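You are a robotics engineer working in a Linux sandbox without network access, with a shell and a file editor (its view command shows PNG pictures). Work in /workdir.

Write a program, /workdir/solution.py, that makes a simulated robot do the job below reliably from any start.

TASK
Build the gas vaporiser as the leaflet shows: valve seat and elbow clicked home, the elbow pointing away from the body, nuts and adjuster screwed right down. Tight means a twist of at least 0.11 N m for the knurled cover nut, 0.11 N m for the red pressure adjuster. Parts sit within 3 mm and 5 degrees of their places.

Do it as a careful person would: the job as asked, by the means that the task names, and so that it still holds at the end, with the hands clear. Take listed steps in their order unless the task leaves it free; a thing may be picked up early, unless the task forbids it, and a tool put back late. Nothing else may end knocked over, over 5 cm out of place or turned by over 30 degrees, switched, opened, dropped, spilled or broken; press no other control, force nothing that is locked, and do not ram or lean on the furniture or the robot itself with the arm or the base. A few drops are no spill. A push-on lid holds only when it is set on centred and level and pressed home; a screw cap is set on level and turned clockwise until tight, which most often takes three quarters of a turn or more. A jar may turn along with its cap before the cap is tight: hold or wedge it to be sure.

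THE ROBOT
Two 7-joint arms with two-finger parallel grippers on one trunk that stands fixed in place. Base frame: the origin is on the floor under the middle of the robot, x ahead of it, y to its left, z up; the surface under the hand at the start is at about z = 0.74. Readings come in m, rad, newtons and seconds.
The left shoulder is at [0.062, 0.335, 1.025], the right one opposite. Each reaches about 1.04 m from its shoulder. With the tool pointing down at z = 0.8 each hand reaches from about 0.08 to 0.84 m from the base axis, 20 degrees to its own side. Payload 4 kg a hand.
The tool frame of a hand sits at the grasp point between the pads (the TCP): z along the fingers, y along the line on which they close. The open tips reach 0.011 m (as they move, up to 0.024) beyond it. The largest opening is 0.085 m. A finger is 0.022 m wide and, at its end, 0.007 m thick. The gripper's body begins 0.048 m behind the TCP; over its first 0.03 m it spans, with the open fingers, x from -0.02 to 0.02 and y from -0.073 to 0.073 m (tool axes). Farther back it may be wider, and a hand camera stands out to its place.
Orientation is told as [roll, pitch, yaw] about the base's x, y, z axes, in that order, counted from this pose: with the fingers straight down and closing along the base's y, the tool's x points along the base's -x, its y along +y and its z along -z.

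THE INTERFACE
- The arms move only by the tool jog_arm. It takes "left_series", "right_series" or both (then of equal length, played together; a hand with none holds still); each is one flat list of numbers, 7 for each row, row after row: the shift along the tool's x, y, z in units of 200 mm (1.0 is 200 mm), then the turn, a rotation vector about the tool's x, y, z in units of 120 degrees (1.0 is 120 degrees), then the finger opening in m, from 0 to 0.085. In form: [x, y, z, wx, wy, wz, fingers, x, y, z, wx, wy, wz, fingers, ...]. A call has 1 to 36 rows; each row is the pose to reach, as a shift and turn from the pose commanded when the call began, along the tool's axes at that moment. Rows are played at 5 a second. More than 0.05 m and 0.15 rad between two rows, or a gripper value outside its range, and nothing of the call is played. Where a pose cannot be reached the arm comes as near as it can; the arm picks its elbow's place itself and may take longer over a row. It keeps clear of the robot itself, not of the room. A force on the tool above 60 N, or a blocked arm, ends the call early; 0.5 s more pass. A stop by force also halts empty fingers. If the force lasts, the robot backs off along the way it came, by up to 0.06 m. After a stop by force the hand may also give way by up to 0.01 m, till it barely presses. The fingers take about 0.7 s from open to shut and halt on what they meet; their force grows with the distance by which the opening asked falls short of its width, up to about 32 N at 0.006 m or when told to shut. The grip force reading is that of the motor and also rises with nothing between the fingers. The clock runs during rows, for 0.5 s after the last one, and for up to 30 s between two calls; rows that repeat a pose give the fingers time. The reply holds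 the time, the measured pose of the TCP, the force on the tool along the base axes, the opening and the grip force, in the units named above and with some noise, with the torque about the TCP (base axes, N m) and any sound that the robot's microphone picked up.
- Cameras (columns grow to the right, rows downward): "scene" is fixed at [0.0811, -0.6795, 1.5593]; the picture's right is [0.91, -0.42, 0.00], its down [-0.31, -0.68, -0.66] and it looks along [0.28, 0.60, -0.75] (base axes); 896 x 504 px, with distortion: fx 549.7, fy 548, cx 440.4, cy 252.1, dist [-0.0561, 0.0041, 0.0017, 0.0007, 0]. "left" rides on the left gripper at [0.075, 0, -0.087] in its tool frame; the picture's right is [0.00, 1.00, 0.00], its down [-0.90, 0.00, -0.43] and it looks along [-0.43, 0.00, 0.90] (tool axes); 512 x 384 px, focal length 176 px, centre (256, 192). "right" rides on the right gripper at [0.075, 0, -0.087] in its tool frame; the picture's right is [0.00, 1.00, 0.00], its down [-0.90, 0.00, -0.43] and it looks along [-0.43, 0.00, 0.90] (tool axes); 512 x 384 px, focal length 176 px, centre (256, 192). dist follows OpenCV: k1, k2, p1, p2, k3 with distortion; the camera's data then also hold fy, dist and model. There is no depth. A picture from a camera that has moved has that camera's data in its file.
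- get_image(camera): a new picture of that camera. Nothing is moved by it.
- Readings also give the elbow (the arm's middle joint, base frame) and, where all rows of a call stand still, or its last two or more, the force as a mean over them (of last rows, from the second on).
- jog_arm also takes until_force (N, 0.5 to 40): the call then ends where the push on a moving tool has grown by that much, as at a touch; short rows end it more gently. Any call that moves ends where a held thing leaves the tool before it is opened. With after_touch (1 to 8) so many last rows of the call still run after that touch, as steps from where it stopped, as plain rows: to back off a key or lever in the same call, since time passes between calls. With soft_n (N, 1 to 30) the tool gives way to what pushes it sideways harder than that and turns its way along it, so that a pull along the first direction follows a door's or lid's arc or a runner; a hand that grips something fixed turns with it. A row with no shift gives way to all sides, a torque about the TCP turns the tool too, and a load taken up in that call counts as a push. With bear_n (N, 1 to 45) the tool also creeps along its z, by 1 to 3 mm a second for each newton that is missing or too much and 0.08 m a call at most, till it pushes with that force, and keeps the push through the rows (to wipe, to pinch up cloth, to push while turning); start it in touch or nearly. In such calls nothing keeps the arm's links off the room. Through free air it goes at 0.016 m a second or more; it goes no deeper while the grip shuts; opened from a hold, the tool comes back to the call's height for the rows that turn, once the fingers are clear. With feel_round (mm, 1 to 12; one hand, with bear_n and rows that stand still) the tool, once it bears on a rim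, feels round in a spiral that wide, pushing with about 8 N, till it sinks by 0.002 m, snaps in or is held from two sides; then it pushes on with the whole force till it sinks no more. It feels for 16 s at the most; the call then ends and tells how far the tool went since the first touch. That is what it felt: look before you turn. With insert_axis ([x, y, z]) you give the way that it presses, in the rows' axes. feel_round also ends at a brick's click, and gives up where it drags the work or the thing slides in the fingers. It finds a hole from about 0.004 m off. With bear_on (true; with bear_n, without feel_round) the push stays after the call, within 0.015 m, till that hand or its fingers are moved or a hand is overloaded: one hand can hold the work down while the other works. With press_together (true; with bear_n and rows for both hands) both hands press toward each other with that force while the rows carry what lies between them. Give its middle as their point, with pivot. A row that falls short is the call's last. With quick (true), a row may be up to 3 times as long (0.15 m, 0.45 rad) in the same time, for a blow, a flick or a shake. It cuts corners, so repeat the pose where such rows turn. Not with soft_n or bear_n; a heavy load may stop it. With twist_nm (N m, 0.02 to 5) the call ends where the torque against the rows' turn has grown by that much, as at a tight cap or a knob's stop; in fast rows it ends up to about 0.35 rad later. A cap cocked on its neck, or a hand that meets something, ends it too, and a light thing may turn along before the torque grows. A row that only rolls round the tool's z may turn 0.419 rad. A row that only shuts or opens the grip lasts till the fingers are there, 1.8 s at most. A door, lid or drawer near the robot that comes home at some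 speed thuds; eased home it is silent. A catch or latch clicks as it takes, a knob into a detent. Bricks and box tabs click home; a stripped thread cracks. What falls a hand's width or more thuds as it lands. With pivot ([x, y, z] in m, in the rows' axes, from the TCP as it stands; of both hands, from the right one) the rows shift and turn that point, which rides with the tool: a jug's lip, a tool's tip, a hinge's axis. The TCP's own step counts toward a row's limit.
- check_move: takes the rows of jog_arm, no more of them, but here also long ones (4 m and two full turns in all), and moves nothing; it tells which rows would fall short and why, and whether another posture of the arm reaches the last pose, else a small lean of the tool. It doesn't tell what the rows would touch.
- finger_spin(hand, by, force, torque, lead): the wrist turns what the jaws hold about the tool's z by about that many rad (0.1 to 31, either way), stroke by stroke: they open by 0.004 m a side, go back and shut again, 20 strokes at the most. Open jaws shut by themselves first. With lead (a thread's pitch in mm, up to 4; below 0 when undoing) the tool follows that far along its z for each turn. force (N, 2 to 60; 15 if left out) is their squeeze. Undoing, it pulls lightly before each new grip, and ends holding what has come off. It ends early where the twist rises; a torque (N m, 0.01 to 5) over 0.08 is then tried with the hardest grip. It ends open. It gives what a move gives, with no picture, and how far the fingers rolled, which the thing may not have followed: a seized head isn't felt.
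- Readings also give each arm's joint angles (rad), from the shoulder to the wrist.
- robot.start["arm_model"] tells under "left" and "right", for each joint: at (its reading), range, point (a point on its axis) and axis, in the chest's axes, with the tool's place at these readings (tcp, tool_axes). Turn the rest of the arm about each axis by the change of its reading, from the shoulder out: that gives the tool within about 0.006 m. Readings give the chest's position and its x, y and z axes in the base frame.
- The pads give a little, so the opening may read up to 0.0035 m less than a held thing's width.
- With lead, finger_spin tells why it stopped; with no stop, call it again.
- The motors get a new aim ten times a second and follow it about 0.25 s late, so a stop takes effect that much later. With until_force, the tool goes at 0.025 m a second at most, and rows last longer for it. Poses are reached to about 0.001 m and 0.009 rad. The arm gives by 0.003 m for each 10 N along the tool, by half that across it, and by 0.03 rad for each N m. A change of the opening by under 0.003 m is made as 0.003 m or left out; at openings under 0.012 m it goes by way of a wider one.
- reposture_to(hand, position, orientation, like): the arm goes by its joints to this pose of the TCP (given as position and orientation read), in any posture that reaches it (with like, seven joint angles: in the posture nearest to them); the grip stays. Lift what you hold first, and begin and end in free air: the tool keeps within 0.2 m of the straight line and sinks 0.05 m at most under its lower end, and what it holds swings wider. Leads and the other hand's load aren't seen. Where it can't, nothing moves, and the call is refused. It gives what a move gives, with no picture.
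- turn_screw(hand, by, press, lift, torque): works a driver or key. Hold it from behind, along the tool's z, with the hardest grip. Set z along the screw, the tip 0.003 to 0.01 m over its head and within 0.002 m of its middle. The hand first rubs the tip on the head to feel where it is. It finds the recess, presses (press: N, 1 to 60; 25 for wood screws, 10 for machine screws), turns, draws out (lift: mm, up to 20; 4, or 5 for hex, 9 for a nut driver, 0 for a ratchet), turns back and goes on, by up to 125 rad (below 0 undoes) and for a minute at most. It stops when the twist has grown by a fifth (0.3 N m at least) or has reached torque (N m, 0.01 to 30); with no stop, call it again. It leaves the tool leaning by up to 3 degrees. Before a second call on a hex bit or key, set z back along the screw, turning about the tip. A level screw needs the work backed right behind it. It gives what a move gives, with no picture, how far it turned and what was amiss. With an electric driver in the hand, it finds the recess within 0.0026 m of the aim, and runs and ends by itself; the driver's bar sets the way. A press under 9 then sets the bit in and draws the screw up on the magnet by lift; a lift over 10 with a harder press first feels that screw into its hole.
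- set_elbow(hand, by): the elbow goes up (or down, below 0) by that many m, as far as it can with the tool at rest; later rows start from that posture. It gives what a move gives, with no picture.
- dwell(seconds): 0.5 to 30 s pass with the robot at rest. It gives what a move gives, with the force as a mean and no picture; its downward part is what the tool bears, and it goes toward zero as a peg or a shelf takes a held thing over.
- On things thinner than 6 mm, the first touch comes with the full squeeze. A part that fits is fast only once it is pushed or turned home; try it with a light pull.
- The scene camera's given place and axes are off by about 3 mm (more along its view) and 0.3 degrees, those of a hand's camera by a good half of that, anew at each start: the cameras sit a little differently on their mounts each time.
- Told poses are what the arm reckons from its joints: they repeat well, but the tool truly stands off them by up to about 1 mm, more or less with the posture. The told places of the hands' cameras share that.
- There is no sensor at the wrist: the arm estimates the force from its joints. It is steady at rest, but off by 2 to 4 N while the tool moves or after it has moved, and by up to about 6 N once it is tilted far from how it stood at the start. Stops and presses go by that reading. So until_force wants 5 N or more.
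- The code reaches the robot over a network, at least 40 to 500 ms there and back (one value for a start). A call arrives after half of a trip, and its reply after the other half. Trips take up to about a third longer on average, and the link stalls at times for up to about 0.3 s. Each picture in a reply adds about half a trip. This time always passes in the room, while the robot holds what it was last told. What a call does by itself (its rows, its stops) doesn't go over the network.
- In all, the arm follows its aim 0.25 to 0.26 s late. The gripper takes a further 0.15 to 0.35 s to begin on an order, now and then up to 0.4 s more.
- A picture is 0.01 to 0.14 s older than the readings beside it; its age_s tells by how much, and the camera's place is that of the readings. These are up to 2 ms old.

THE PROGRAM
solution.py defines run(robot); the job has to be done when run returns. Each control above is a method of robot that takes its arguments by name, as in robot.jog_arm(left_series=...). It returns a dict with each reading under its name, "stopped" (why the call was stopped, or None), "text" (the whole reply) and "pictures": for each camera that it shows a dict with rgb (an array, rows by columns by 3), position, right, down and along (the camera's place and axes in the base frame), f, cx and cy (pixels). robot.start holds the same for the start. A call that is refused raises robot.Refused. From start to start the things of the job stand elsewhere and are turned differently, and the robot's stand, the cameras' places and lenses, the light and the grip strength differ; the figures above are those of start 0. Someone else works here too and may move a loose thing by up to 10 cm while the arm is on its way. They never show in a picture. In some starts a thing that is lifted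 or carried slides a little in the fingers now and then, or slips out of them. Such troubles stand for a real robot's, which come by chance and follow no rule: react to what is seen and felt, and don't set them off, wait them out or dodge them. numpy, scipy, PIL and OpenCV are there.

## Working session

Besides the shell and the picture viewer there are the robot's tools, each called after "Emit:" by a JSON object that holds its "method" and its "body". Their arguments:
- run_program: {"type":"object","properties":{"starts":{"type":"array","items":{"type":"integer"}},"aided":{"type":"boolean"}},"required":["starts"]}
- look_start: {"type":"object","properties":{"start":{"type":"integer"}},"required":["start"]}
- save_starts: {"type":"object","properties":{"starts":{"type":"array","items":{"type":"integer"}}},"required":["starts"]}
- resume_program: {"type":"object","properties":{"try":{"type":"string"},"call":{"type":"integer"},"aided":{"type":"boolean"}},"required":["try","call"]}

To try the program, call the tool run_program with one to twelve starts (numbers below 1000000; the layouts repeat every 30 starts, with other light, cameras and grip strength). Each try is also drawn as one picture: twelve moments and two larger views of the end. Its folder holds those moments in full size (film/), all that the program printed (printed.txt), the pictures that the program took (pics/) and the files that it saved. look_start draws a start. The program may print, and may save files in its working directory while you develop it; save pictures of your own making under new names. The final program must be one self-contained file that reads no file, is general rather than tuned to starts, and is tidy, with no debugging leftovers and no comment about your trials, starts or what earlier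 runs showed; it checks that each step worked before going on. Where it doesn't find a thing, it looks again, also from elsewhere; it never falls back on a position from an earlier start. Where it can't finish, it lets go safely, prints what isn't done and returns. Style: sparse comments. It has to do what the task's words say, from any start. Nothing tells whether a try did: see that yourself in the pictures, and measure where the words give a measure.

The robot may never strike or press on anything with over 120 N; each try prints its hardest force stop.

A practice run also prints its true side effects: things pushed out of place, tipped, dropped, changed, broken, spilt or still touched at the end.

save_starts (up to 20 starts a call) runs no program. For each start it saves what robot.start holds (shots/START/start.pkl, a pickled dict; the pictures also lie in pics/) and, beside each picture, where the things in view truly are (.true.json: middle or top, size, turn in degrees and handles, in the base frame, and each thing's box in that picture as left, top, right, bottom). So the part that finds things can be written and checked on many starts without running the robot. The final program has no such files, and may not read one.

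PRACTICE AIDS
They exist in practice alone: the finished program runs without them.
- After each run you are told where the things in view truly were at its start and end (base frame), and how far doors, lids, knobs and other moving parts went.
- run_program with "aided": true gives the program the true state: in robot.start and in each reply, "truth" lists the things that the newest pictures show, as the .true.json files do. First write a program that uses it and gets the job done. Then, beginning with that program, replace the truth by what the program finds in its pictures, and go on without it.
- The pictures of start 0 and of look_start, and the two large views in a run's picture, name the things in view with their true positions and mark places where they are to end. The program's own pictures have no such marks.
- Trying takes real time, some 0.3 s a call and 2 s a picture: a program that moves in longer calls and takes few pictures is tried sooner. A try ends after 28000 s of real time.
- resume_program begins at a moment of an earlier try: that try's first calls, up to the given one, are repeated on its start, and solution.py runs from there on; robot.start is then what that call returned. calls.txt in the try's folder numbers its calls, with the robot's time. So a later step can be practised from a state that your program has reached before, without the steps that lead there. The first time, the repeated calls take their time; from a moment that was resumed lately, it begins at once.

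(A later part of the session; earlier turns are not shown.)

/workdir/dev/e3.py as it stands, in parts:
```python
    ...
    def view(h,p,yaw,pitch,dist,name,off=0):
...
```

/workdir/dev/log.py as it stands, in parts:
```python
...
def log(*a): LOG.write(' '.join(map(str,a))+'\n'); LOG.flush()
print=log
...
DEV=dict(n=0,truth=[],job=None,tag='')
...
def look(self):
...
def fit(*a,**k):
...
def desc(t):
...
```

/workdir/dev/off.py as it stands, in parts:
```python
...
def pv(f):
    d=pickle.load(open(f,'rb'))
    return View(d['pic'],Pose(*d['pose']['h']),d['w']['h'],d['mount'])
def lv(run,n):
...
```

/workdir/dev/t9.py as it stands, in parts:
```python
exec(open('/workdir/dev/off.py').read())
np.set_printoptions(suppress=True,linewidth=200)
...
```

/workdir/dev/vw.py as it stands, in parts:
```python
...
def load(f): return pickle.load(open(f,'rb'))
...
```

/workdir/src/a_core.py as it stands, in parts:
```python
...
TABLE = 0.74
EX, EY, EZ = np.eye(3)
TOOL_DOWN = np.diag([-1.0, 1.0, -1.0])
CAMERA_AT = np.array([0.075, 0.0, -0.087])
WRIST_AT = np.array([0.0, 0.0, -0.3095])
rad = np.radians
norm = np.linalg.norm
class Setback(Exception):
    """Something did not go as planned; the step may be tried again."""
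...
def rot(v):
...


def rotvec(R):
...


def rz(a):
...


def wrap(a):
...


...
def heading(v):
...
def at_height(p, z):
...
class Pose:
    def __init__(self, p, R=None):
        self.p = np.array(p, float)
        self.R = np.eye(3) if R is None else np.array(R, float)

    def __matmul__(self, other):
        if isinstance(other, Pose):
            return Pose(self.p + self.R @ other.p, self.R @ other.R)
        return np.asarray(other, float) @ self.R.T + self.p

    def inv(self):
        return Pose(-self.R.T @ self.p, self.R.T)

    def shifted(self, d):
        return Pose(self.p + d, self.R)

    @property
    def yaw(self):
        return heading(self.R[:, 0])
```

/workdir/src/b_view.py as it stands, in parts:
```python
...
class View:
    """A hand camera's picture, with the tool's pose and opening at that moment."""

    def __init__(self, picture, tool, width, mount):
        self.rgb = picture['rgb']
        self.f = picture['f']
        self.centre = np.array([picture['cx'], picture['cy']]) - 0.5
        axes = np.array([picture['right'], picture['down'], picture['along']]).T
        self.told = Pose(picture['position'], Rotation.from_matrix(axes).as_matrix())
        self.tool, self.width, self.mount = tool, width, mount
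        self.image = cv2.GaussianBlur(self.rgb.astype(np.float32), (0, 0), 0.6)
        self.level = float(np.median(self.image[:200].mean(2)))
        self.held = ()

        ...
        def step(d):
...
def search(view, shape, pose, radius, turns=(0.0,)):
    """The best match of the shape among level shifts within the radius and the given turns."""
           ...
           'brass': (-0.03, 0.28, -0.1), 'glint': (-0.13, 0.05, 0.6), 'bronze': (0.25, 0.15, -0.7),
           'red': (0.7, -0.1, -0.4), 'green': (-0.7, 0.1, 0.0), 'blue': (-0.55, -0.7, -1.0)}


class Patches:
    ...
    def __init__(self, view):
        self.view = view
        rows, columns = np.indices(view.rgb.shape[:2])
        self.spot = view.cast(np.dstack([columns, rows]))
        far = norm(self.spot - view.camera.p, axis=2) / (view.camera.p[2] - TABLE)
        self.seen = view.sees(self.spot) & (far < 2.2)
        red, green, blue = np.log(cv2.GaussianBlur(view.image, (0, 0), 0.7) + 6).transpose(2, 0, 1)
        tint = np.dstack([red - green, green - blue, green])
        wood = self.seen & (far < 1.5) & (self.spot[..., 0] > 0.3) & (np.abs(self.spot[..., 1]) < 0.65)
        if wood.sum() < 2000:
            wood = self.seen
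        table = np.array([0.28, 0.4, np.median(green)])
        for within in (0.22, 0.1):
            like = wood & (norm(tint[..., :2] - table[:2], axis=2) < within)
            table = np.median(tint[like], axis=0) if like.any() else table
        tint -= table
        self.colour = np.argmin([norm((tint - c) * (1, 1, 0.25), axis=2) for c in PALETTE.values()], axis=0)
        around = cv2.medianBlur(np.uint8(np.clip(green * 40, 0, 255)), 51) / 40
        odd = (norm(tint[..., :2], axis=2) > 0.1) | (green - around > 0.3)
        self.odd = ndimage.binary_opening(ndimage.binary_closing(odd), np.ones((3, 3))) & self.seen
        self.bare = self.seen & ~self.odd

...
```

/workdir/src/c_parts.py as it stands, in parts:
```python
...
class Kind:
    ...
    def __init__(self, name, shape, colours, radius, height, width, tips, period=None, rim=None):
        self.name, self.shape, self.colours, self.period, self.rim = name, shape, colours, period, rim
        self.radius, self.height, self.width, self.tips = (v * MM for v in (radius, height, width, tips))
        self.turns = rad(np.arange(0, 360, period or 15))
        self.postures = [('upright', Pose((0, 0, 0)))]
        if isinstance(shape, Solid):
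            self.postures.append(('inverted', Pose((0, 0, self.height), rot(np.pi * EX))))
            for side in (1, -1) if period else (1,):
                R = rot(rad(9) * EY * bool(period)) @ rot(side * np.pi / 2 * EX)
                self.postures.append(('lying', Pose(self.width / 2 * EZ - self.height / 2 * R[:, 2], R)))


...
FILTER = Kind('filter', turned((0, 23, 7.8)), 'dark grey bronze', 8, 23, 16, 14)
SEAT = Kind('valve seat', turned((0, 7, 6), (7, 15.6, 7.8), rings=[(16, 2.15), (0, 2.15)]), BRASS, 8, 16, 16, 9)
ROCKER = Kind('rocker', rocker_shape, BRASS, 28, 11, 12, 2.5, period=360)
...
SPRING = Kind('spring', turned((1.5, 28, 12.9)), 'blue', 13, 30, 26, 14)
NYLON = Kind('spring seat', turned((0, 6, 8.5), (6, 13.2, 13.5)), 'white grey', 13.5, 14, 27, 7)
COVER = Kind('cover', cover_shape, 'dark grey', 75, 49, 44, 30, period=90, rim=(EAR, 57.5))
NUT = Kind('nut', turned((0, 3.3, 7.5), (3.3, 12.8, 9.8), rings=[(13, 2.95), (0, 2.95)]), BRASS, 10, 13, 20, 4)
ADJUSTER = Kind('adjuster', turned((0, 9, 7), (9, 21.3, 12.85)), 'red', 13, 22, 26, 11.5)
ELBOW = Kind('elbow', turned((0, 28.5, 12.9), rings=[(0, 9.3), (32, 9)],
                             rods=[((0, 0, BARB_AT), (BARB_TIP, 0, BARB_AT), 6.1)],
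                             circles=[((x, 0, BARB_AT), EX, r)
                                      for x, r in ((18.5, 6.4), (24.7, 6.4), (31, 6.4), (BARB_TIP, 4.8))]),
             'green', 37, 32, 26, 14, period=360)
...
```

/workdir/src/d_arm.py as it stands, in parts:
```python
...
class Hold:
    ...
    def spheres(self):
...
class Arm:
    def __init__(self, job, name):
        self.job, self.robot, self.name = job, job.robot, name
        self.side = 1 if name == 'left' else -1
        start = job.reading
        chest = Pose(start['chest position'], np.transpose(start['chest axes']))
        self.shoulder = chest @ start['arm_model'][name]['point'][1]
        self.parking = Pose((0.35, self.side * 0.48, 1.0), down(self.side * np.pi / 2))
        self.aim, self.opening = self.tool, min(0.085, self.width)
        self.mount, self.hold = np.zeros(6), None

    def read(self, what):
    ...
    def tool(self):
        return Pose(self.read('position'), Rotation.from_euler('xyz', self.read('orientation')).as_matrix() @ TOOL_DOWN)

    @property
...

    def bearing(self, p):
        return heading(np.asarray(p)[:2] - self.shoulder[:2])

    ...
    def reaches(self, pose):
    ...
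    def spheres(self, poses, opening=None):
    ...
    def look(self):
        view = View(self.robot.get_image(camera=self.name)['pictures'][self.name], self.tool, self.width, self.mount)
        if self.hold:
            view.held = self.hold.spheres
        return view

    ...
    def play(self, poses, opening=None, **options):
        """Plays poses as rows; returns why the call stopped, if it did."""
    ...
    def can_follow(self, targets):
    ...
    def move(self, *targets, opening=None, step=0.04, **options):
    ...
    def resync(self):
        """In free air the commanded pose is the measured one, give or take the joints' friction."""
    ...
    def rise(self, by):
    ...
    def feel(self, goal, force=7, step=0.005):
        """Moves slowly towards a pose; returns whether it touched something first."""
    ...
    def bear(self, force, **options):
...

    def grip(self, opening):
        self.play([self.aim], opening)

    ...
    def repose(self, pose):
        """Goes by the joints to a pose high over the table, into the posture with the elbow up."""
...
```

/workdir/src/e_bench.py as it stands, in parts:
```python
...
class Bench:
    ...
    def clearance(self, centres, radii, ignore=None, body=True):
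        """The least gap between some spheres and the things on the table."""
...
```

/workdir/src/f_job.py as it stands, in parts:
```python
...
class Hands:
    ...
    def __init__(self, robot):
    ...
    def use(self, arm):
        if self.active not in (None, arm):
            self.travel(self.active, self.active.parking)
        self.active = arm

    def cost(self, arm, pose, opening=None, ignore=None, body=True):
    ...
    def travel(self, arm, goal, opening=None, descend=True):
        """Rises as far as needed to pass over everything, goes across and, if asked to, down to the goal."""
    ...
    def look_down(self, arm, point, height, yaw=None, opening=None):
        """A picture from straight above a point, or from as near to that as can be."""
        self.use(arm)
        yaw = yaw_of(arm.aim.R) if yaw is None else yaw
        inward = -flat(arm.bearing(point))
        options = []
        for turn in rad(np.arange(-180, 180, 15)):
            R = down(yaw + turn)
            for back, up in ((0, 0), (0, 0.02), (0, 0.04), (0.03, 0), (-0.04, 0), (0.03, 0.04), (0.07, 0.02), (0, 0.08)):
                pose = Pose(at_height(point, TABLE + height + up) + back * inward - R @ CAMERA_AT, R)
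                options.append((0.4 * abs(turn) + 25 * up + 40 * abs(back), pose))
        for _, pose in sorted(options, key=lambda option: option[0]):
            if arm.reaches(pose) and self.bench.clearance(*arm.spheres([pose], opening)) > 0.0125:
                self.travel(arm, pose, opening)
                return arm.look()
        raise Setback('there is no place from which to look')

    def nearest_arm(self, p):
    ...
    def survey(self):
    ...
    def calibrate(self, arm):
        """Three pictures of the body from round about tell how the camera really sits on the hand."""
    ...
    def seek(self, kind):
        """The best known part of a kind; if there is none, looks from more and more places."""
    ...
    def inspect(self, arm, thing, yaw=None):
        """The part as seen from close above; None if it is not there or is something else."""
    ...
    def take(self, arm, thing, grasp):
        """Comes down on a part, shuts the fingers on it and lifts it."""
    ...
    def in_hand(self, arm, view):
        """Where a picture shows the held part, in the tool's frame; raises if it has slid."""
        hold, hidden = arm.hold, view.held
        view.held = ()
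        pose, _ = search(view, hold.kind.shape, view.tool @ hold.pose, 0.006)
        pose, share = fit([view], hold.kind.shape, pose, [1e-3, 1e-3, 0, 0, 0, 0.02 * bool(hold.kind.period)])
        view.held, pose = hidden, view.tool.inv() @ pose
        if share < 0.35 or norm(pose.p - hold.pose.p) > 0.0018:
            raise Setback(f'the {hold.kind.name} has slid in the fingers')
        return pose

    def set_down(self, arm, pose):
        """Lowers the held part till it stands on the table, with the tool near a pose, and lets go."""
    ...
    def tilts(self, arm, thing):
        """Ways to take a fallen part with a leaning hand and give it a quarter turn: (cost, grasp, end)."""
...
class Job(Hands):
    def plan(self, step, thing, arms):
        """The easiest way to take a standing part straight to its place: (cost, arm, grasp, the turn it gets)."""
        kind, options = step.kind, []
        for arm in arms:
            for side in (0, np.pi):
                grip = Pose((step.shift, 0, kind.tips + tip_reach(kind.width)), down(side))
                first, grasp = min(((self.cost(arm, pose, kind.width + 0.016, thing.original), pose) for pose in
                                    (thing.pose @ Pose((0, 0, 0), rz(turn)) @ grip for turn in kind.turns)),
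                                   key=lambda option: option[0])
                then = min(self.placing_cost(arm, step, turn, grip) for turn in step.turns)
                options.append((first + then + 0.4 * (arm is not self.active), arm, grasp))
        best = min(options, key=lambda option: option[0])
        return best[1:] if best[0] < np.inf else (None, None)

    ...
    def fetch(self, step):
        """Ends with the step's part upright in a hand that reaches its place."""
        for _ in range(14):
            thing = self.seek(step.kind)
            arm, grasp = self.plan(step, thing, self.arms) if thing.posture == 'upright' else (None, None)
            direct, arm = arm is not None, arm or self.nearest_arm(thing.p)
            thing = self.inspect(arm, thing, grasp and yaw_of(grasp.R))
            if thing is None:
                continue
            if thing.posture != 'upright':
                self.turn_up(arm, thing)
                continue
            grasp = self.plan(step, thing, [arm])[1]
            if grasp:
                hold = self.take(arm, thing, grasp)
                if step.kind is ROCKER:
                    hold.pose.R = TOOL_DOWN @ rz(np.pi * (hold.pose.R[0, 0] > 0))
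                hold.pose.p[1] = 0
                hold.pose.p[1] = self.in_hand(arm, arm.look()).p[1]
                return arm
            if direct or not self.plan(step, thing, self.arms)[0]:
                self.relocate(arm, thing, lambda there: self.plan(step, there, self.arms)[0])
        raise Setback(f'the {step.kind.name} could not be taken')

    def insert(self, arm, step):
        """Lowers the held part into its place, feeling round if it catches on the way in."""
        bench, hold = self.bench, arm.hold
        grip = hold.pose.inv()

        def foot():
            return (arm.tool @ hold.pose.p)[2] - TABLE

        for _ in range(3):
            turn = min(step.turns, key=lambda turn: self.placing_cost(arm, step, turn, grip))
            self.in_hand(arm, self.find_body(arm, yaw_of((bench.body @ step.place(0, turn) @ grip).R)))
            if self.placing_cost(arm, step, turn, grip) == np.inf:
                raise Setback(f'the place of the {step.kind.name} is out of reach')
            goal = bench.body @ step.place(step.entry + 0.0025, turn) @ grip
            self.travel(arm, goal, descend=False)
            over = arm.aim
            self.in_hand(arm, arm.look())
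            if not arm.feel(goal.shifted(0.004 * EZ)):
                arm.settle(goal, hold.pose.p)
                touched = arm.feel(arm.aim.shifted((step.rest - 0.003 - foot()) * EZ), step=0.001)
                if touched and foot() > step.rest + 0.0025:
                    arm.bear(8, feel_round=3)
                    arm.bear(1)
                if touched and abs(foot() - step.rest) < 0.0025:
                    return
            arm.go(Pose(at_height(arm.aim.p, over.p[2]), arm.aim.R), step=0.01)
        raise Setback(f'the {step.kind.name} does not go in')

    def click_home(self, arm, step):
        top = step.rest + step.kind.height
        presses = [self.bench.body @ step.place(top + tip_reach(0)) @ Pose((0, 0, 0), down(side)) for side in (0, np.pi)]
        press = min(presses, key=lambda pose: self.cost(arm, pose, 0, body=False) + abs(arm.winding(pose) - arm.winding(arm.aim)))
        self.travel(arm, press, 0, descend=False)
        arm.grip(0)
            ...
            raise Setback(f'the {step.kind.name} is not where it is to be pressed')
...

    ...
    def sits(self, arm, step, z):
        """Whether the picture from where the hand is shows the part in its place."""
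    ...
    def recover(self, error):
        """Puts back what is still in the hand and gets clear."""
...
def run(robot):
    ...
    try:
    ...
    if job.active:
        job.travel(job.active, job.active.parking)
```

View /workdir/v/a.png

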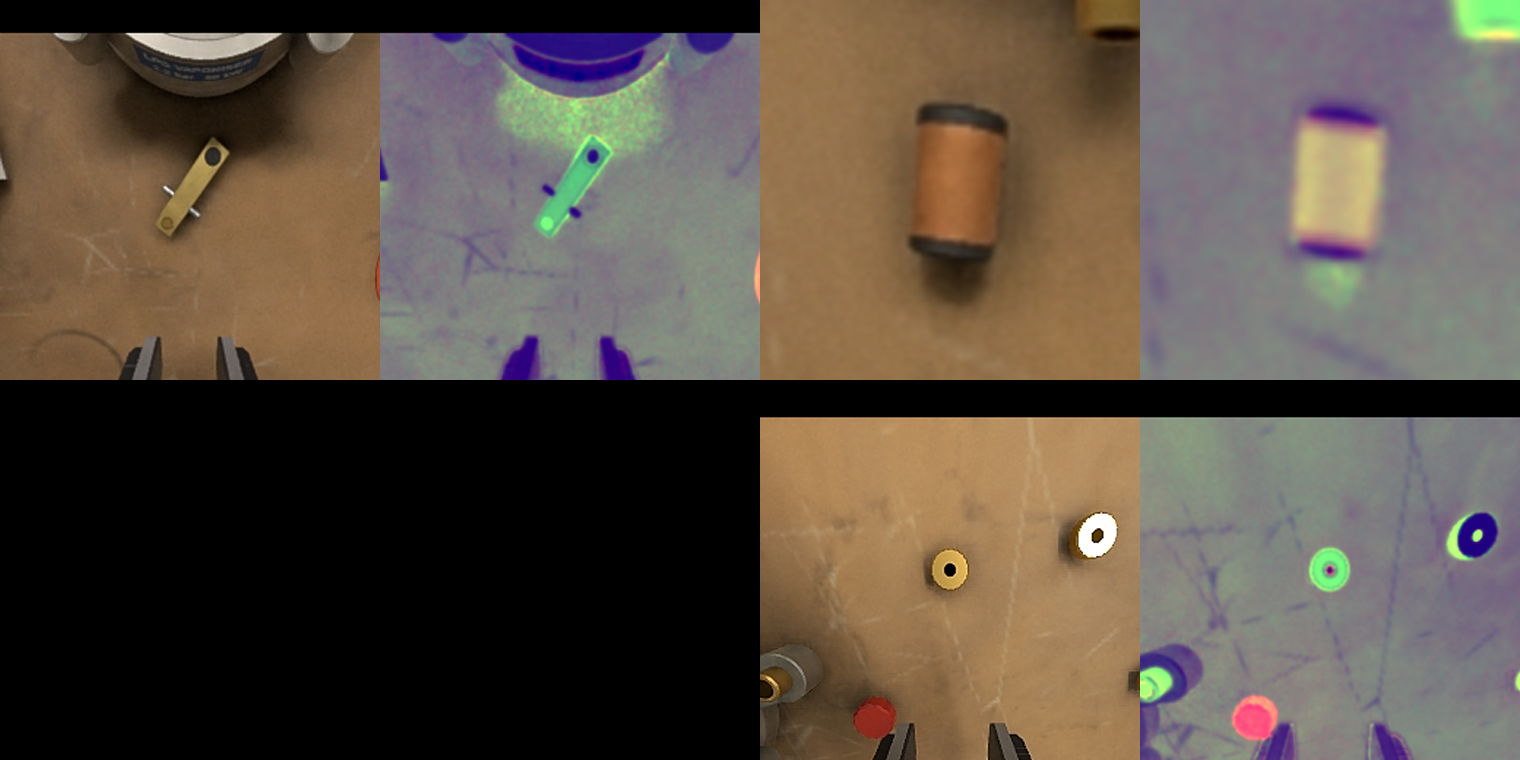

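```bash
cd /workdir; python - <<'E'
import re
def sub(f,a,b):
    s=open(f).read(); assert s.count(a)==1,(f,a,s.count(a)); open(f,'w').write(s.replace(a,b))
A,B,C,D,E,F=['src/'+n for n in ('a_core.py','b_view.py','c_parts.py','d_arm.py','e_bench.py','f_job.py')]
sub(A,"CAMERA_AT = np.array([0.075, 0.0, -0.087])\n","CAMERA_AT = np.array([0.075, 0.0, -0.087])\nCAMERA_AXES = Rotation.from_euler('zy', [90, -25.5], degrees=True).as_matrix()\n")
sub(B,"def __init__(self, picture, tool, width, mount):","def __init__(self, picture, width, mount):")
sub(B,"        self.tool, self.width, self.mount = tool, width, mount\n","        self.tool, self.width, self.mount = self.told @ Pose(CAMERA_AT, CAMERA_AXES).inv(), width, mount\n")
sub(B,"""        odd = (norm(tint[..., :2], axis=2) > 0.1) | (green - around > 0.3)
""","""        shade = np.maximum(-tint[..., 2:], 0)
        off = np.minimum(norm(tint[..., :2], axis=2), norm(tint[..., :2] - shade * SHADOW_TINT, axis=2))
        odd = (off > 0.1 + 0.02 * shade[..., 0]) | (green - around > 0.3)
""")
sub(B,"'blue': (-0.55, -0.7, -1.0)}\n","'blue': (-0.55, -0.7, -1.0)}\nSHADOW_TINT = (0.04, 0.1)\n")
sub(D,"""        self.aim, self.opening = self.tool, min(0.085, self.width)
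        self.mount, self.hold = np.zeros(6), None
""","""        self.mount, self.offsets, self.hold = np.zeros(6), [np.zeros(3)], None
        self.aim, self.opening = self.tool, min(0.085, self.width)
""")
sub(D,"""        return Pose(self.read('position'), Rotation.from_euler('xyz', self.read('orientation')).as_matrix() @ TOOL_DOWN)
""","""        \"\"\"The measured pose, in the frame in which the camera's places are told.\"\"\"
        R = Rotation.from_euler('xyz', self.read('orientation')).as_matrix() @ TOOL_DOWN
        return Pose(self.read('position') + np.median(self.offsets[-25:], axis=0), R)
""")
sub(D,"""        view = View(self.robot.get_image(camera=self.name)['pictures'][self.name], self.tool, self.width, self.mount)
""","""        view = View(self.robot.get_image(camera=self.name)['pictures'][self.name], self.width, self.mount)
        self.offsets.append(view.tool.p - self.read('position'))
""")
sub(D,"""    def grip(self, opening):""","""    def ease(self):
        \"\"\"Takes the push off the tool.\"\"\"
        push = self.read('contact_force')[2]
        if push > 5:
            self.play([self.aim.shifted(0.0003 * (push - 3) * EZ)] * 2)
        self.aim = self.tool

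    def grip(self, opening):""")
sub(D,"""    def bearing(self, p):""","""    @property
    def contorted(self):
        q = self.read('joint angles')
        return q[5] < 0.3 or max(abs(q[2]), abs(q[4])) > 1.3

    def bearing(self, p):""")
sub(F,"""            self.travel(self.active, self.active.parking)
        self.active = arm
""","""            self.park(self.active)
        self.active = arm

    def park(self, arm):
        \"\"\"Takes an arm out of the way, and back into its usual posture if it has left that.\"\"\"
        if not arm.contorted:
            try:
                return self.travel(arm, arm.parking)
            except Setback:
                pass
        high = at_height(arm.aim.p, TABLE + 0.27)
        for p in (high, np.minimum(high, (0.45, 1, 2))):
            arm.move(Pose(p, arm.aim.R))
            arm.resync()
        if arm.tool.p[2] < TABLE + 0.17:
            raise Setback(f'the {arm.name} arm does not get clear')
        return arm.repose(arm.parking)
""")
sub(F,"""        self.use(arm)
        yaw = yaw_of""","""        self.use(arm)
        if arm.contorted and not arm.hold and arm.aim.R[2, 2] < -0.99:
            self.park(arm)
        yaw = yaw_of""")
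sub(F,"""                self.travel(arm, pose, opening)
                return arm.look()""","""                self.travel(arm, pose, opening)
                return arm.look()""")
sub(F,"""        pose, _ = search(view, hold.kind.shape, view.tool @ hold.pose, 0.006)
        pose, share = fit([view], hold.kind.shape, pose, [1e-3, 1e-3, 0, 0, 0, 0.02 * bool(hold.kind.period)])
""","""        pose, share = fit([view], hold.kind.shape, view.tool @ hold.pose,
                          [1e-3, 1e-3, 0, 0, 0, 0.02 * bool(hold.kind.period)], (2, 2, 1.5, 1.5))
""")
sub(F,"options.append((first + then + 0.4 * (arm is not self.active), arm, grasp))","options.append((first + then + 0.4 * (arm is not self.active), arm, grasp, grip))")
sub(F,"return best[1:] if best[0] < np.inf else (None, None)","return best[1:] if best[0] < np.inf else (None, None, None)")
sub(F,"(cost, arm, grasp, the turn it gets)","the arm, its pose and that pose on the part")
sub(F,"arm, grasp = self.plan(step, thing, self.arms) if thing.posture == 'upright' else (None, None)","arm, grasp, _ = self.plan(step, thing, self.arms) if thing.posture == 'upright' else (None, None, None)")
sub(F,"""            grasp = self.plan(step, thing, [arm])[1]
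""","""            _, grasp, grip = self.plan(step, thing, [arm])
""")
sub(F,"""                if step.kind is ROCKER:
                    hold.pose.R = TOOL_DOWN @ rz(np.pi * (hold.pose.R[0, 0] > 0))
""","""                if step.kind not in (COVER, ELBOW):
                    hold.pose.R = grip.R.T
""")
sub(F,"""                touched = arm.feel(arm.aim.shifted((step.rest - 0.003 - foot()) * EZ), step=0.001)
                if touched and foot() > step.rest + 0.0025:
                    arm.bear(8, feel_round=3)
                    arm.bear(1)
                if touched and abs(foot() - step.rest) < 0.0025:
                    return
""","""                arm.feel(arm.aim.shifted((step.rest - 0.005 - foot()) * EZ), step=0.001)
                for options in ({}, {'feel_round': 2}):
                    if foot() > step.rest + 0.0015:
                        arm.bear(9, **options)
                miss = abs(foot() - step.rest)
                arm.ease()
                if miss < 0.0022:
                    return
""")
sub(F,"""        top = step.rest + step.kind.height
""","""        self.sits(arm, step, step.rest)
        top = step.rest + step.kind.height
""")
sub(F,"""        arm.bear(1)
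        arm.rise(0.04)
        if not clicked""","""        arm.ease()
        arm.rise(0.04)
        if not clicked""")
sub(F,"                arm.bear(1)\n                arm.grip(step","                arm.ease()\n                arm.grip(step")
sub(F,"        job.travel(job.active, job.active.parking)","        job.park(job.active)")
s=open('dev/off.py').read().replace("Pose(*d['pose']['h']),d['w']['h']","d['w']['h']"); open('dev/off.py','w').write(s)
E
cat > dev/x_post.py <<'E'
def shots(j,arm,p,label):
    for i,(h,back,dyaw) in enumerate(((0.163,0,0),(0.147,0.075,0),(0.14,0.11,0))):
        DEV['tag']=f'{label}|{i}'
        if i==0: j.look_down(arm,p,h,None,0.085); R=arm.aim.R
        else:
            pose=Pose(at_height(p,TABLE+h)+back*R[:,0]-R@CAMERA_AT,R)
            if arm.reaches(pose) and j.bench.clearance(*arm.spheres([pose],0.085))>0.003: j.travel(arm,pose,0.085); arm.look()
    DEV['tag']=''
def quarter(j,arm,thing,real):
    for _,grasp,end in j.tilts(arm,thing)[:6]:
        if arm.can_follow([grasp.shifted(0.06*EZ),grasp,end.shifted(0.05*EZ),end]):
            h=j.take(arm,thing,grasp); rel=arm.hold.taken.inv()@real
            j.set_down(arm,end); return end@rel
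def build(j):
    for arm in j.arms: arm.repose(arm.parking)
    j.survey()
    for arm in j.arms[::-1]: j.calibrate(arm)
    for kind in (FILTER,SEAT,NYLON,SPRING,NUT,ADJUSTER):
        try:
            t=j.seek(kind); arm=j.nearest_arm(t.p); t=j.inspect(arm,t)
            if t is None: continue
            shots(j,arm,t.p,kind.name+'|upright')
            t.posture='inverted'; real=quarter(j,arm,t,t.pose)
            if real is None: log('no way'); continue
            mid=real@(0,0,kind.height/2)
            shots(j,arm,mid,f'{kind.name}|lying {np.degrees(heading(real.R[:,2])):.0f}')
            t=min(j.bench.things,key=lambda t:norm(t.p[:2]-mid[:2])); log(desc(t),np.degrees(wrap(heading(t.pose.R[:,2])-heading(real.R[:,2]))).round())
            if t.posture!='lying' or t.kind is not kind: continue
            if t.pose.R[:,2]@real.R[:,2]>0: t.pose=t.pose@Pose((0,0,kind.height),rot(np.pi*EX))
            real=quarter(j,arm,t,real)
            if real is None: log('no way'); continue
            shots(j,arm,real.p,kind.name+'|inverted')
            t=min(j.bench.things,key=lambda t:norm(t.p[:2]-real.p[:2])); log(desc(t))
        except Setback as e:
            log(e)
            try: j.recover(e)
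            except Setback as e: log(e)
Job.build=build
E
python - <<'E'
exec(open('/workdir/dev/off.py').read())
print(CAMERA_AXES.round(3))
for f in sorted(glob.glob('/workdir/shots/*/start.pkl')):
    st=pickle.load(open(f,'rb'))
    for h in ('left','right'):
        v=View(st['pictures'][h],0.085,np.zeros(6)); t=Pose(st[h+'_position'],Rotation.from_euler('xyz',st[h+'_orientation']).as_matrix()@TOOL_DOWN)
        print(((v.tool.p-t.p)*1e3).round(1),np.degrees(norm(rotvec(v.tool.R@t.R.T))).round(2),end=' ')
E
bash dev/mk.sh dev/log.py dev/x_post.py
```

```text
[[ 0.    -0.903 -0.431]
 [ 1.     0.     0.   ]
 [ 0.    -0.431  0.903]]
[-0.1  0.8  1. ] 0.13 [-0.4 -0.  -0.3] 0.16 [ 0.4 -0.1  1. ] 0.14 [ 0.3  0.5 -0.5] 0.08 [ 0.3 -0.   0.9] 0.04 [-0.1  0.8 -0.6] 0.07 [0.2 0.6 1. ] 0.11 [-0.4  0.  -0.7] 0.09 [-0.2  0.6  0.9] 0.05 [-0.3 -0.5 -0.2] 0.12 [0.7 0.5 1.1] 0.05 [-0.5  0.8 -0.5] 0.05 [0.1 0.6 1.1] 0.08 [-0.3 -0.2 -0.8] 0.13 [-0.6  0.3  1. ] 0.14 [ 0.6 -0.3 -0.4] 0.19 [-0.1  0.7  1.1] 0.07 [-1.7 -0.  -0.9] 0.07 [-0.8  0.1  1.2] 0.09 [ 0.1 -0.6 -0.8] 0.13 [-0.3 -0.4  1.3] 0.12 [ 0.6 -0.2 -0.7] 0.08 [-0.3  0.5  1.2] 0.13 [-0.4 -0.8 -0.5] 0.12 [-0.8  0.3  0.8] 0.13 [-0.4 -0.7 -0.8] 0.12 [-0.9 -0.1  1.2] 0.14 [ 0.2 -0.8 -0.7] 0.1 [-0.9  0.1  1. ] 0.11 [ 0.4 -0.2 -0.3] 0.1 [-0.5 -0.8  0.8] 0.04 [ 0.8  0.3 -0.7] 0.03 [0.1 0.5 1. ] 0.17 [-0.9 -0.4 -0.8] 0.11 [0.3 0.5 0.9] 0.07 [-0.7  0.2 -0.5] 0.12 [-0.4 -0.5  1.1] 0.05 [ 0.7  0.1 -0.4] 0.03 [0.6 0.1 1.1] 0.07 [ 0.1  0.2 -0.2] 0.09 
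```

Emit:
{"method": "run_program", "body": {"starts": [0,2,4,5], "aided": true}}

```text
start 0: the program ran to its end; ended at 333 s after 218 calls; force stops 0; side effects: pressed on yard wall with the arm or base; picture: runs/016_start0/film.png
truly, at the start (base frame, m): vaporiser body middle [0.485, -0.033, 0.768], turned 178.0 degrees; bronze filter thimble middle [0.462, 0.238, 0.751], turned -157.0 degrees; valve rocker middle [0.517, 0.137, 0.745], turned 85.0 degrees; orange bossed diaphragm middle [0.327, 0.125, 0.749], turned -73.0 degrees; blue main spring middle [0.506, 0.263, 0.755], turned 131.0 degrees; nylon spring seat middle [0.34, 0.285, 0.747], turned -82.0 degrees; black tower cover middle [0.514, -0.27, 0.764], turned -84.0 degrees; brass valve seat middle [0.544, 0.191, 0.748], turned -170.0 degrees; knurled cover nut middle [0.258, -0.066, 0.746], turned 60.0 degrees; knurled cover nut middle [0.292, -0.252, 0.746], turned 112.0 degrees; knurled cover nut middle [0.377, -0.206, 0.746], turned -146.0 degrees; knurled cover nut middle [0.362, -0.435, 0.746], turned 117.0 degrees; red pressure adjuster middle [0.492, -0.163, 0.751], turned -43.0 degrees; green outlet elbow middle [0.5, -0.421, 0.751], turned -121.0 degrees; vaporiser leaflet middle [0.703, -0.13, 0.873], turned -89.0 degrees
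truly, at the end (base frame, m): vaporiser body middle [0.485, -0.033, 0.768], turned 178.0 degrees; bronze filter thimble middle [0.462, 0.229, 0.748], turned -64.0 degrees; valve rocker middle [0.517, 0.137, 0.745], turned 85.0 degrees; orange bossed diaphragm middle [0.327, 0.125, 0.749], turned -73.0 degrees; blue main spring middle [0.571, 0.315, 0.755], turned 138.0 degrees; nylon spring seat middle [0.34, 0.285, 0.747], turned -82.0 degrees; black tower cover middle [0.514, -0.27, 0.764], turned -84.0 degrees; brass valve seat middle [0.544, 0.191, 0.748], turned -170.0 degrees; knurled cover nut middle [0.258, -0.066, 0.746], turned 60.0 degrees; knurled cover nut middle [0.292, -0.252, 0.746], turned 112.0 degrees; knurled cover nut middle [0.381, -0.208, 0.746], turned -173.0 degrees; knurled cover nut middle [0.362, -0.435, 0.746], turned 117.0 degrees; red pressure adjuster middle [0.492, -0.163, 0.751], turned -43.0 degrees; green outlet elbow middle [0.5, -0.421, 0.751], turned -121.0 degrees

start 2: the program ran to its end; ended at 464 s after 274 calls; force stops 0; side effects: none; picture: runs/016_start2/film.png
truly, at the start (base frame, m): vaporiser body middle [0.488, 0.021, 0.768], turned -90.0 degrees; bronze filter thimble middle [0.515, 0.174, 0.751], turned -149.0 degrees; valve rocker middle [0.49, 0.414, 0.745], turned 108.0 degrees; orange bossed diaphragm middle [0.348, 0.19, 0.749], turned 98.0 degrees; blue main spring middle [0.497, 0.241, 0.755], turned -96.0 degrees; nylon spring seat middle [0.483, 0.341, 0.747], turned 161.0 degrees; black tower cover middle [0.65, -0.292, 0.764], turned 29.0 degrees; brass valve seat middle [0.586, 0.093, 0.748], turned -51.0 degrees; knurled cover nut middle [0.391, -0.078, 0.746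], turned 85.0 degrees; knurled cover nut middle [0.333, -0.104, 0.746], turned 94.0 degrees; knurled cover nut middle [0.49, -0.152, 0.746], turned 113.0 degrees; knurled cover nut middle [0.405, -0.246, 0.746], turned 79.0 degrees; red pressure adjuster middle [0.59, -0.05, 0.751], turned 90.0 degrees; green outlet elbow middle [0.45, -0.306, 0.751], turned 155.0 degrees; vaporiser leaflet middle [0.721, 0.032, 0.873], turned -88.0 degrees
truly, at the end (base frame, m): vaporiser body middle [0.488, 0.021, 0.768], turned -90.0 degrees; bronze filter thimble middle [0.515, 0.173, 0.751], turned -149.0 degrees; valve rocker middle [0.49, 0.414, 0.745], turned 108.0 degrees; orange bossed diaphragm middle [0.348, 0.19, 0.749], turned 98.0 degrees; blue main spring middle [0.495, 0.256, 0.755], turned -176.0 degrees; nylon spring seat middle [0.477, 0.346, 0.747], turned 168.0 degrees; black tower cover middle [0.65, -0.292, 0.764], turned 29.0 degrees; knurled cover nut middle [0.388, -0.074, 0.746], turned 11.0 degrees; knurled cover nut middle [0.333, -0.104, 0.746], turned 94.0 degrees; knurled cover nut middle [0.49, -0.152, 0.746], turned 113.0 degrees; knurled cover nut middle [0.405, -0.246, 0.746], turned 79.0 degrees; red pressure adjuster middle [0.594, -0.045, 0.753], turned -30.0 degrees; green outlet elbow middle [0.45, -0.306, 0.751], turned 155.0 degrees

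start 4: the program ran to its end; ended at 463 s after 277 calls; force stops 0; side effects: none; picture: runs/016_start4/film.png
truly, at the start (base frame, m): vaporiser body middle [0.519, 0.017, 0.768], turned -80.0 degrees; bronze filter thimble middle [0.333, 0.321, 0.751], turned 50.0 degrees; valve rocker middle [0.326, 0.218, 0.745], turned -39.0 degrees; orange bossed diaphragm middle [0.616, 0.333, 0.749], turned -86.0 degrees; blue main spring middle [0.336, -0.066, 0.755], turned 20.0 degrees; nylon spring seat middle [0.417, 0.251, 0.747], turned -12.0 degrees; black tower cover middle [0.52, -0.238, 0.764], turned -91.0 degrees; brass valve seat middle [0.536, 0.168, 0.748], turned -143.0 degrees; knurled cover nut middle [0.399, -0.065, 0.746], turned 55.0 degrees; knurled cover nut middle [0.332, -0.218, 0.746], turned 88.0 degrees; knurled cover nut middle [0.371, -0.142, 0.746], turned 106.0 degrees; knurled cover nut middle [0.419, -0.253, 0.746], turned -82.0 degrees; red pressure adjuster middle [0.64, -0.128, 0.751], turned 144.0 degrees; green outlet elbow middle [0.62, -0.307, 0.751], turned -66.0 degrees
truly, at the end (base frame, m):

start 5: the program ran to its end; ended at 361 s after 219 calls; force stops 0; side effects: none; picture: runs/016_start5/film.png
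truly, at the start (base frame, m): vaporiser body middle [0.422, -0.019, 0.768], turned -84.0 degrees; bronze filter thimble middle [0.302, 0.428, 0.751], turned 145.0 degrees; valve rocker middle [0.491, 0.15, 0.745], turned -30.0 degrees; orange bossed diaphragm middle [0.333, 0.18, 0.749], turned -141.0 degrees; blue main spring middle [0.501, 0.243, 0.755], turned 158.0 degrees; nylon spring seat middle [0.542, 0.3, 0.747], turned 160.0 degrees; black tower cover middle [0.536, -0.209, 0.764], turned -78.0 degrees; brass valve seat middle [0.561, 0.155, 0.748], turned 90.0 degrees; knurled cover nut middle [0.289, -0.098, 0.746], turned -157.0 degrees; knurled cover nut middle [0.267, -0.184, 0.746], turned -115.0 degrees; knurled cover nut middle [0.335, -0.184, 0.746], turned -13.0 degrees; knurled cover nut middle [0.308, -0.249, 0.746], turned -67.0 degrees; red pressure adjuster middle [0.534, 0.031, 0.751], turned -118.0 degrees; green outlet elbow middle [0.418, -0.257, 0.751], turned 90.0 degrees; vaporiser leaflet middle [0.74, -0.047, 0.873], turned -96.0 degrees
truly, at the end (base frame, m):
```

```bash
cd /workdir; for s in 0 2 4 5; do echo "#### $s"; grep -v "body v\|^cal\|^survey\|set_down" runs/016_start$s/log.txt | cut -c1-140; done
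```

```text
#### 0
  inspect left filter upright [0.461 0.239] s0.91 v15 err(-0.6 1.0) tilt0
filter lying [0.457 0.236] s0.74 v19 err(0.0 0.6) tilt90 -1.0
the left arm was stopped: stopped in row 18 (left hand): the arm was blocked (upper arm on something outside); the commanded pose is now the
  inspect left valve seat upright [0.544 0.19 ] s0.64 v24 err(-0.1 -0.8) tilt0
no way
  inspect left spring seat upright [0.34  0.285] s0.92 v28 err(-0.0 -0.3) tilt0
the left arm was stopped: stopped in row 12 (left hand): the arm was blocked (upper arm on something outside); the commanded pose is now the
  inspect left spring upright [0.57  0.316] s0.47 v32 err(0.0 0.5) tilt0
the left arm was stopped: stopped in row 13 (left hand): the arm was blocked (upper arm on something outside); the commanded pose is now the
  inspect right nut upright [ 0.376 -0.206] s0.65 v37 err(-1.1 0.1) tilt0
nut lying [ 0.379 -0.206] s0.71 v41 err(-0.9 -0.1) tilt90 -0.0
nut inverted [ 0.38  -0.208] s0.63 v45 err(-0.6 0.2) tilt180
  inspect right adjuster upright [ 0.491 -0.162] s0.52 v49 err(-0.8 0.7) tilt0
no way
END 333.4 done 0 real 206
#### 2
  inspect left filter upright [0.515 0.174] s0.89 v15 err(-0.5 -0.1) tilt0
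no way
  inspect left valve seat upright [0.585 0.093] s0.80 v19 err(-0.8 0.1) tilt0
valve seat lying [0.585 0.088] s0.73 v22 err(-0.7 0.0) tilt90 -0.0
no way
  inspect left spring seat upright [0.483 0.341] s0.90 v24 err(0.4 0.4) tilt0
spring seat lying [0.476 0.343] s0.67 v28 err(0.4 0.5) tilt90 -0.0
spring seat upright [0.477 0.347] s0.96 v32 err(-0.1 0.6) tilt180
  inspect left spring upright [0.496 0.242] s0.50 v36 err(-0.6 1.0) tilt0
spring lying [0.498 0.251] s0.45 v40 err(-1.1 0.5) tilt90 2.0
spring inverted [0.495 0.257] s0.56 v44 err(-0.0 1.2) tilt180
  inspect right nut upright [ 0.391 -0.079] s0.88 v48 err(0.4 -0.7) tilt0
nut lying [ 0.39  -0.076] s0.72 v51 err(0.2 -0.5) tilt90 3.0
nut inverted [ 0.388 -0.074] s0.68 v54 err(0.2 -0.2) tilt180
  inspect right adjuster upright [ 0.59  -0.051] s0.54 v57 err(0.2 -0.5) tilt0
adjuster lying [ 0.594 -0.046] s0.61 v60 err(0.0 -0.7) tilt90 -1.0
no way
END 463.9 done 0 real 253
#### 4
  inspect left filter upright [0.333 0.322] s0.91 v15 err(-0.2 1.2) tilt0
the left arm was stopped: stopped in row 2 (left hand): the arm was blocked (upper arm on something outside); the commanded pose is now the 
the left arm was stopped: stopped in row 2 (left hand): the arm was blocked (upper arm on something outside); the commanded pose is now the 
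  inspect left the left arm was stopped: stopped in row 2 (left hand): the arm was blocked (upper arm on something outside); the commanded p
the left arm was stopped: stopped in row 2 (left hand): the arm was blocked (upper arm on something outside); the commanded pose is now the 
  inspect left spring seat upright [0.416 0.251] s0.91 v19 err(-0.8 -0.0) tilt0
spring seat lying [0.416 0.253] s0.75 v23 err(-1.1 -0.4) tilt90 -1.0
spring seat inverted [0.416 0.255] s0.89 v27
  inspect right spring upright [ 0.337 -0.068] s0.32 v31
spring lying [ 0.344 -0.075] s0.49 v35 -180.0
spring inverted [ 0.352 -0.079] s0.45 v39
  inspect right nut upright [ 0.4   -0.066] s0.56 v43
nut lying [ 0.397 -0.065] s0.75 v46 3.0
no way
  inspect right adjuster upright [ 0.64  -0.128] s0.55 v50
adjuster lying [ 0.641 -0.135] s0.65 v54 0.0
adjuster inverted [ 0.642 -0.142] s0.79 v58
END 463.2 done 0 real 253
#### 5
  inspect left filter upright [0.302 0.428] s0.89 v15 err(-0.1 -0.2) tilt0
no way
  inspect left valve seat upright [0.561 0.155] s0.86 v19 err(-0.5 -0.5) tilt0
valve seat lying [0.563 0.155] s0.69 v23 err(-0.9 -1.3) tilt90 -0.0
no way
  inspect left spring seat upright [0.542 0.299] s0.92 v27 err(0.1 -1.2) tilt0
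the left arm was stopped: stopped in row 12 (left hand): the arm was blocked; the commanded pose is now the measured one
  inspect left spring upright [0.501 0.243] s0.47 v31 err(0.4 0.3) tilt0
spring lying [0.502 0.249] s0.44 v35 err(0.2 0.0) tilt90 -175.0
spring upright [0.501 0.256] s0.53 v39
  inspect left nut upright [ 0.289 -0.099] s0.49 v43
      292.3 jog_arm   stops so far: 1 / stopped in row 3 (left hand): the held thing left the tool; the commanded pose is now the measured o
the nut slipped out of the fingers
  inspect left adjuster upright [0.534 0.031] s0.53 v47
adjuster lying [0.533 0.026] s0.58 v51 0.0
no way
END 360.7 done 0 real 204
```

View /workdir/runs/016_start0/film.png

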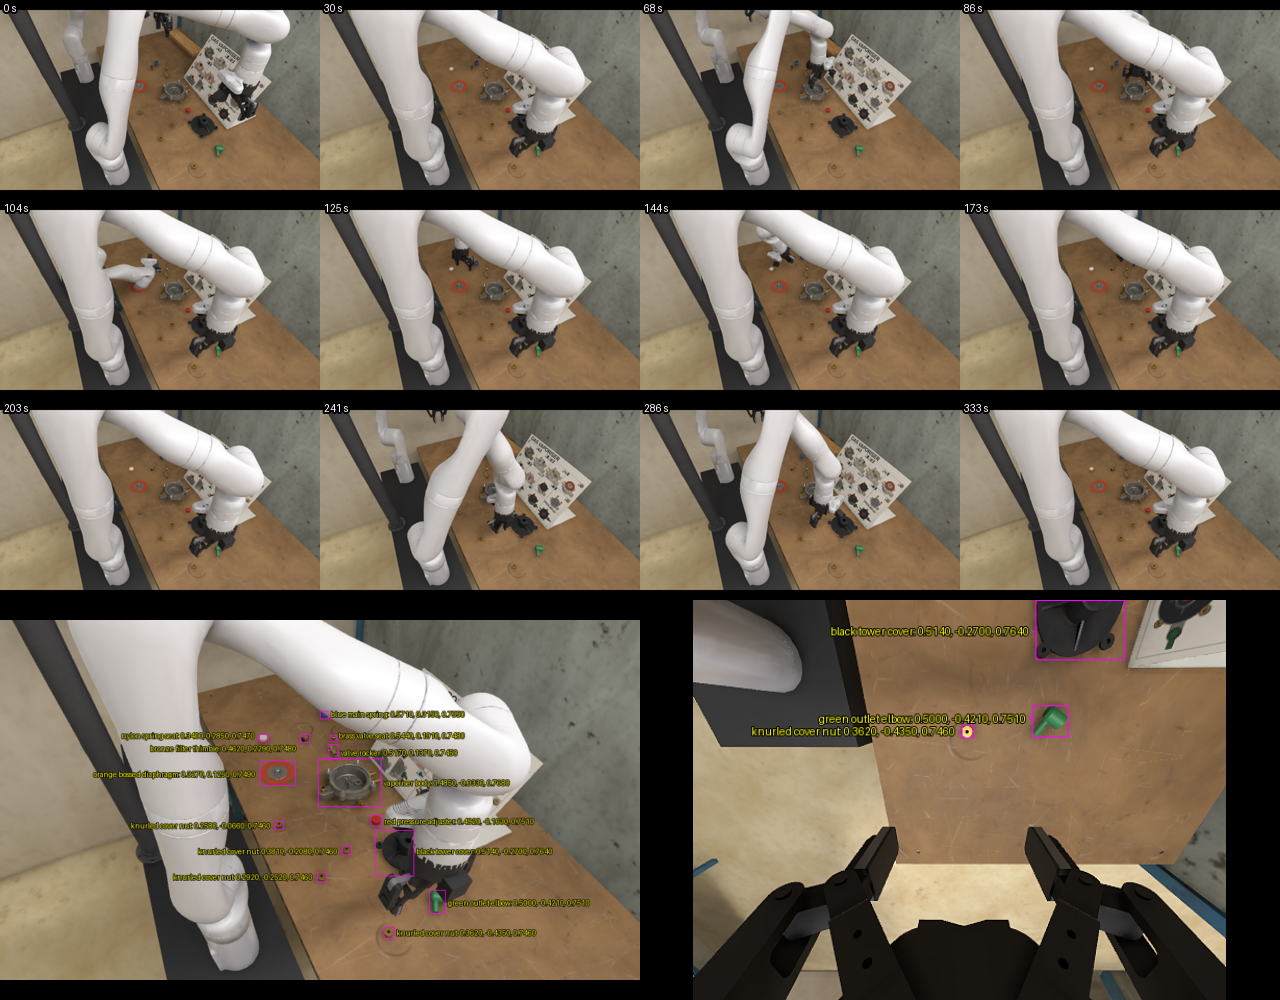

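```bash
cd /workdir; for s in 0 4 5; do echo "## $s"; grep -B1 "blocked" runs/016_start$s/trace.txt | sed -e 's/the commanded pose is now the measured one//' -e 's/jog_arm//' -e 's/|| inhand.*//' | cut -c1-220 | head -9; done; python - <<'E'
import pickle,numpy as np
st=pickle.load(open('/workdir/shots/0/start.pkl','rb'))
for k,v in st['arm_model']['left'].items(): print(k,np.round(v,3).tolist())
E
```

```text
## 0
75 143.9   {} left [0.4426, 0.2269, 0.8246] [-0.004, -0.52, 0.513] F[0.4, -1.7, 1.6] w0.0161 q[0.3, 0.6, -0.4, 2.3, 1.5, 0.7, 0.6] |  
76 149.6   {} left [0.4404, 0.231, 0.8246] [-0.021, 0.916, 1.923] F[1.8, -2.6, 1.7] w0.0161 q[-1.1, 1.2, -1.1, 2.3, 0.2, 0.1, 1.5] | the left upper arm leant on something, up to 123 N / hardest press of base, trunk or ar
--
116 189.0   {} left [0.3091, 0.2667, 0.8243] [-0.004, -0.005, 0.515] F[-0.1, -0.8, 1.8] w0.0853 q[-0.4, 0.5, -0.9, 2.4, 0.8, 0.5, 1.6] | hardest press of base, trunk or arm so far: 122 N / stops so far: 1
117 192.7   {} left [0.3362, 0.2946, 0.8234] [0.003, 0.885, 1.403] F[0.6, -2.4, 2.1] w0.0432 q[-1.2, 1.1, -0.9, 2.1, 0.1, 0.8, 2.0] | the left upper arm leant on something, up to 35 N / hardest press of base, trunk or ar
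--
137 216.9   {} left [0.5701, 0.3065, 0.8237] [0.0, -0.527, 1.574] F[0.5, 0.4, 2.1] w0.0252 q[0.2, 0.8, -0.2, 1.5, 0.7, 1.1, 0.8] | hardest press of base, trunk or arm so far: 122 N / stops so far: 2 
138 221.7   {} left [0.5626, 0.3132, 0.8225] [0.003, 0.93, 2.058] F[1.2, -2.5, 3.2] w0.0252 q[-1.1, 1.2, -1.0, 1.9, -0.0, 0.4, 1.6] | the left upper arm leant on something, up to 67 N / hardest press of base, trunk or ar
## 4
55 112.5   {} left [0.3322, 0.3369, 0.7623] [0.002, 1.04, 1.571] F[-0.5, 1.2, -2.2] w0.0292 q[-1.4, 1.4, -0.9, 2.0, 0.2, 0.8, 2.0] | the left upper arm leant on something, up to 49 N / hardest press of base, trunk or arm
56 113.6   {} left [0.3327, 0.3354, 0.766] [0.002, 1.049, 1.569] F[-0.1, 2.0, -0.9] w0.0292 q[-1.4, 1.4, -0.9, 2.0, 0.2, 0.8, 2.0] | the left upper arm leant on something, up to 66 N / hardest press of base, trunk or arm
57 114.9   {} left [0.3327, 0.3352, 0.7659] [0.004, 1.049, 1.573] F[0.1, 1.5, -1.7] w0.0372 q[-1.4, 1.4, -0.9, 2.0, 0.2, 0.8, 2.0] | the left upper arm leant on something, up to 48 N / hardest press of base, trunk or arm
58 116.0   {} left [0.3327, 0.333, 0.7703] [0.005, 1.058, 1.571] F[-0.4, 2.3, -0.8] w0.0372 q[-1.4, 1.4, -0.9, 2.0, 0.2, 0.8, 2.0] | the left upper arm leant on something, up to 66 N / hardest press of base, trunk or arm
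59 117.1   {} left [0.3331, 0.331, 0.7785] [0.014, 1.066, 1.574] F[0.2, 0.5, -1.7] w0.0372 q[-1.4, 1.4, -0.9, 2.0, 0.2, 0.9, 2.0] | the left upper arm leant on something, up to 63 N / hardest press of base, trunk or arm 
## 5
96 169.6   {} left [0.5768, 0.2999, 0.8237] [0.0, 0.0, -3.136] F[-0.7, 0.9, -0.2] w0.0852 q[-0.2, 0.8, -0.4, 1.5, 0.3, 0.9, -0.3] | 
97 173.1   {} left [0.5346, 0.3147, 0.8249] [-0.014, 1.039, 2.093] F[1.3, -0.4, -1.0] w0.0432 q[-1.3, 1.6, -1.4, 2.0, 1.0, 0.5, 0.8] | the left upper arm leant on something, up to 20 N / stops so far: 1 / stopped in row 
at [0.357, 0.398, -0.341, 1.234, 0.128, 1.531, 2.462]
range [[-3.054, 3.054], [-2.199, 2.199], [-3.054, 3.054], [0.035, 2.531], [-3.054, 3.054], [-2.042, 2.042], [-3.054, 3.054]]
point [[0.06, 0.33, -0.128], [0.062, 0.335, 0.0], [0.14, 0.312, 0.194], [0.213, 0.279, 0.389], [0.371, 0.144, 0.381], [0.453, 0.077, 0.377], [0.453, 0.077, 0.209]]
axis [[0.0, 0.0, -1.0], [0.349, 0.937, 0.0], [0.363, -0.135, 0.922], [0.618, 0.775, -0.13], [0.778, -0.627, -0.04], [0.627, 0.779, -0.002], [-0.001, -0.001, -1.0]]Traceback (most recent call last):
  File "<stdin>", line 3, in <module>
    return _wrapfunc(a, 'round', decimals=decimals, out=out)
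    return _wrapit(obj, method, *args, **kwds)
    result = getattr(arr, method)(*args, **kwds)
numpy._core._exceptions._UFuncOutputCastingError: Cannot cast ufunc 'multiply' output from dtype('float64') to dtype('bool') with casting rule 'same_kind'
```

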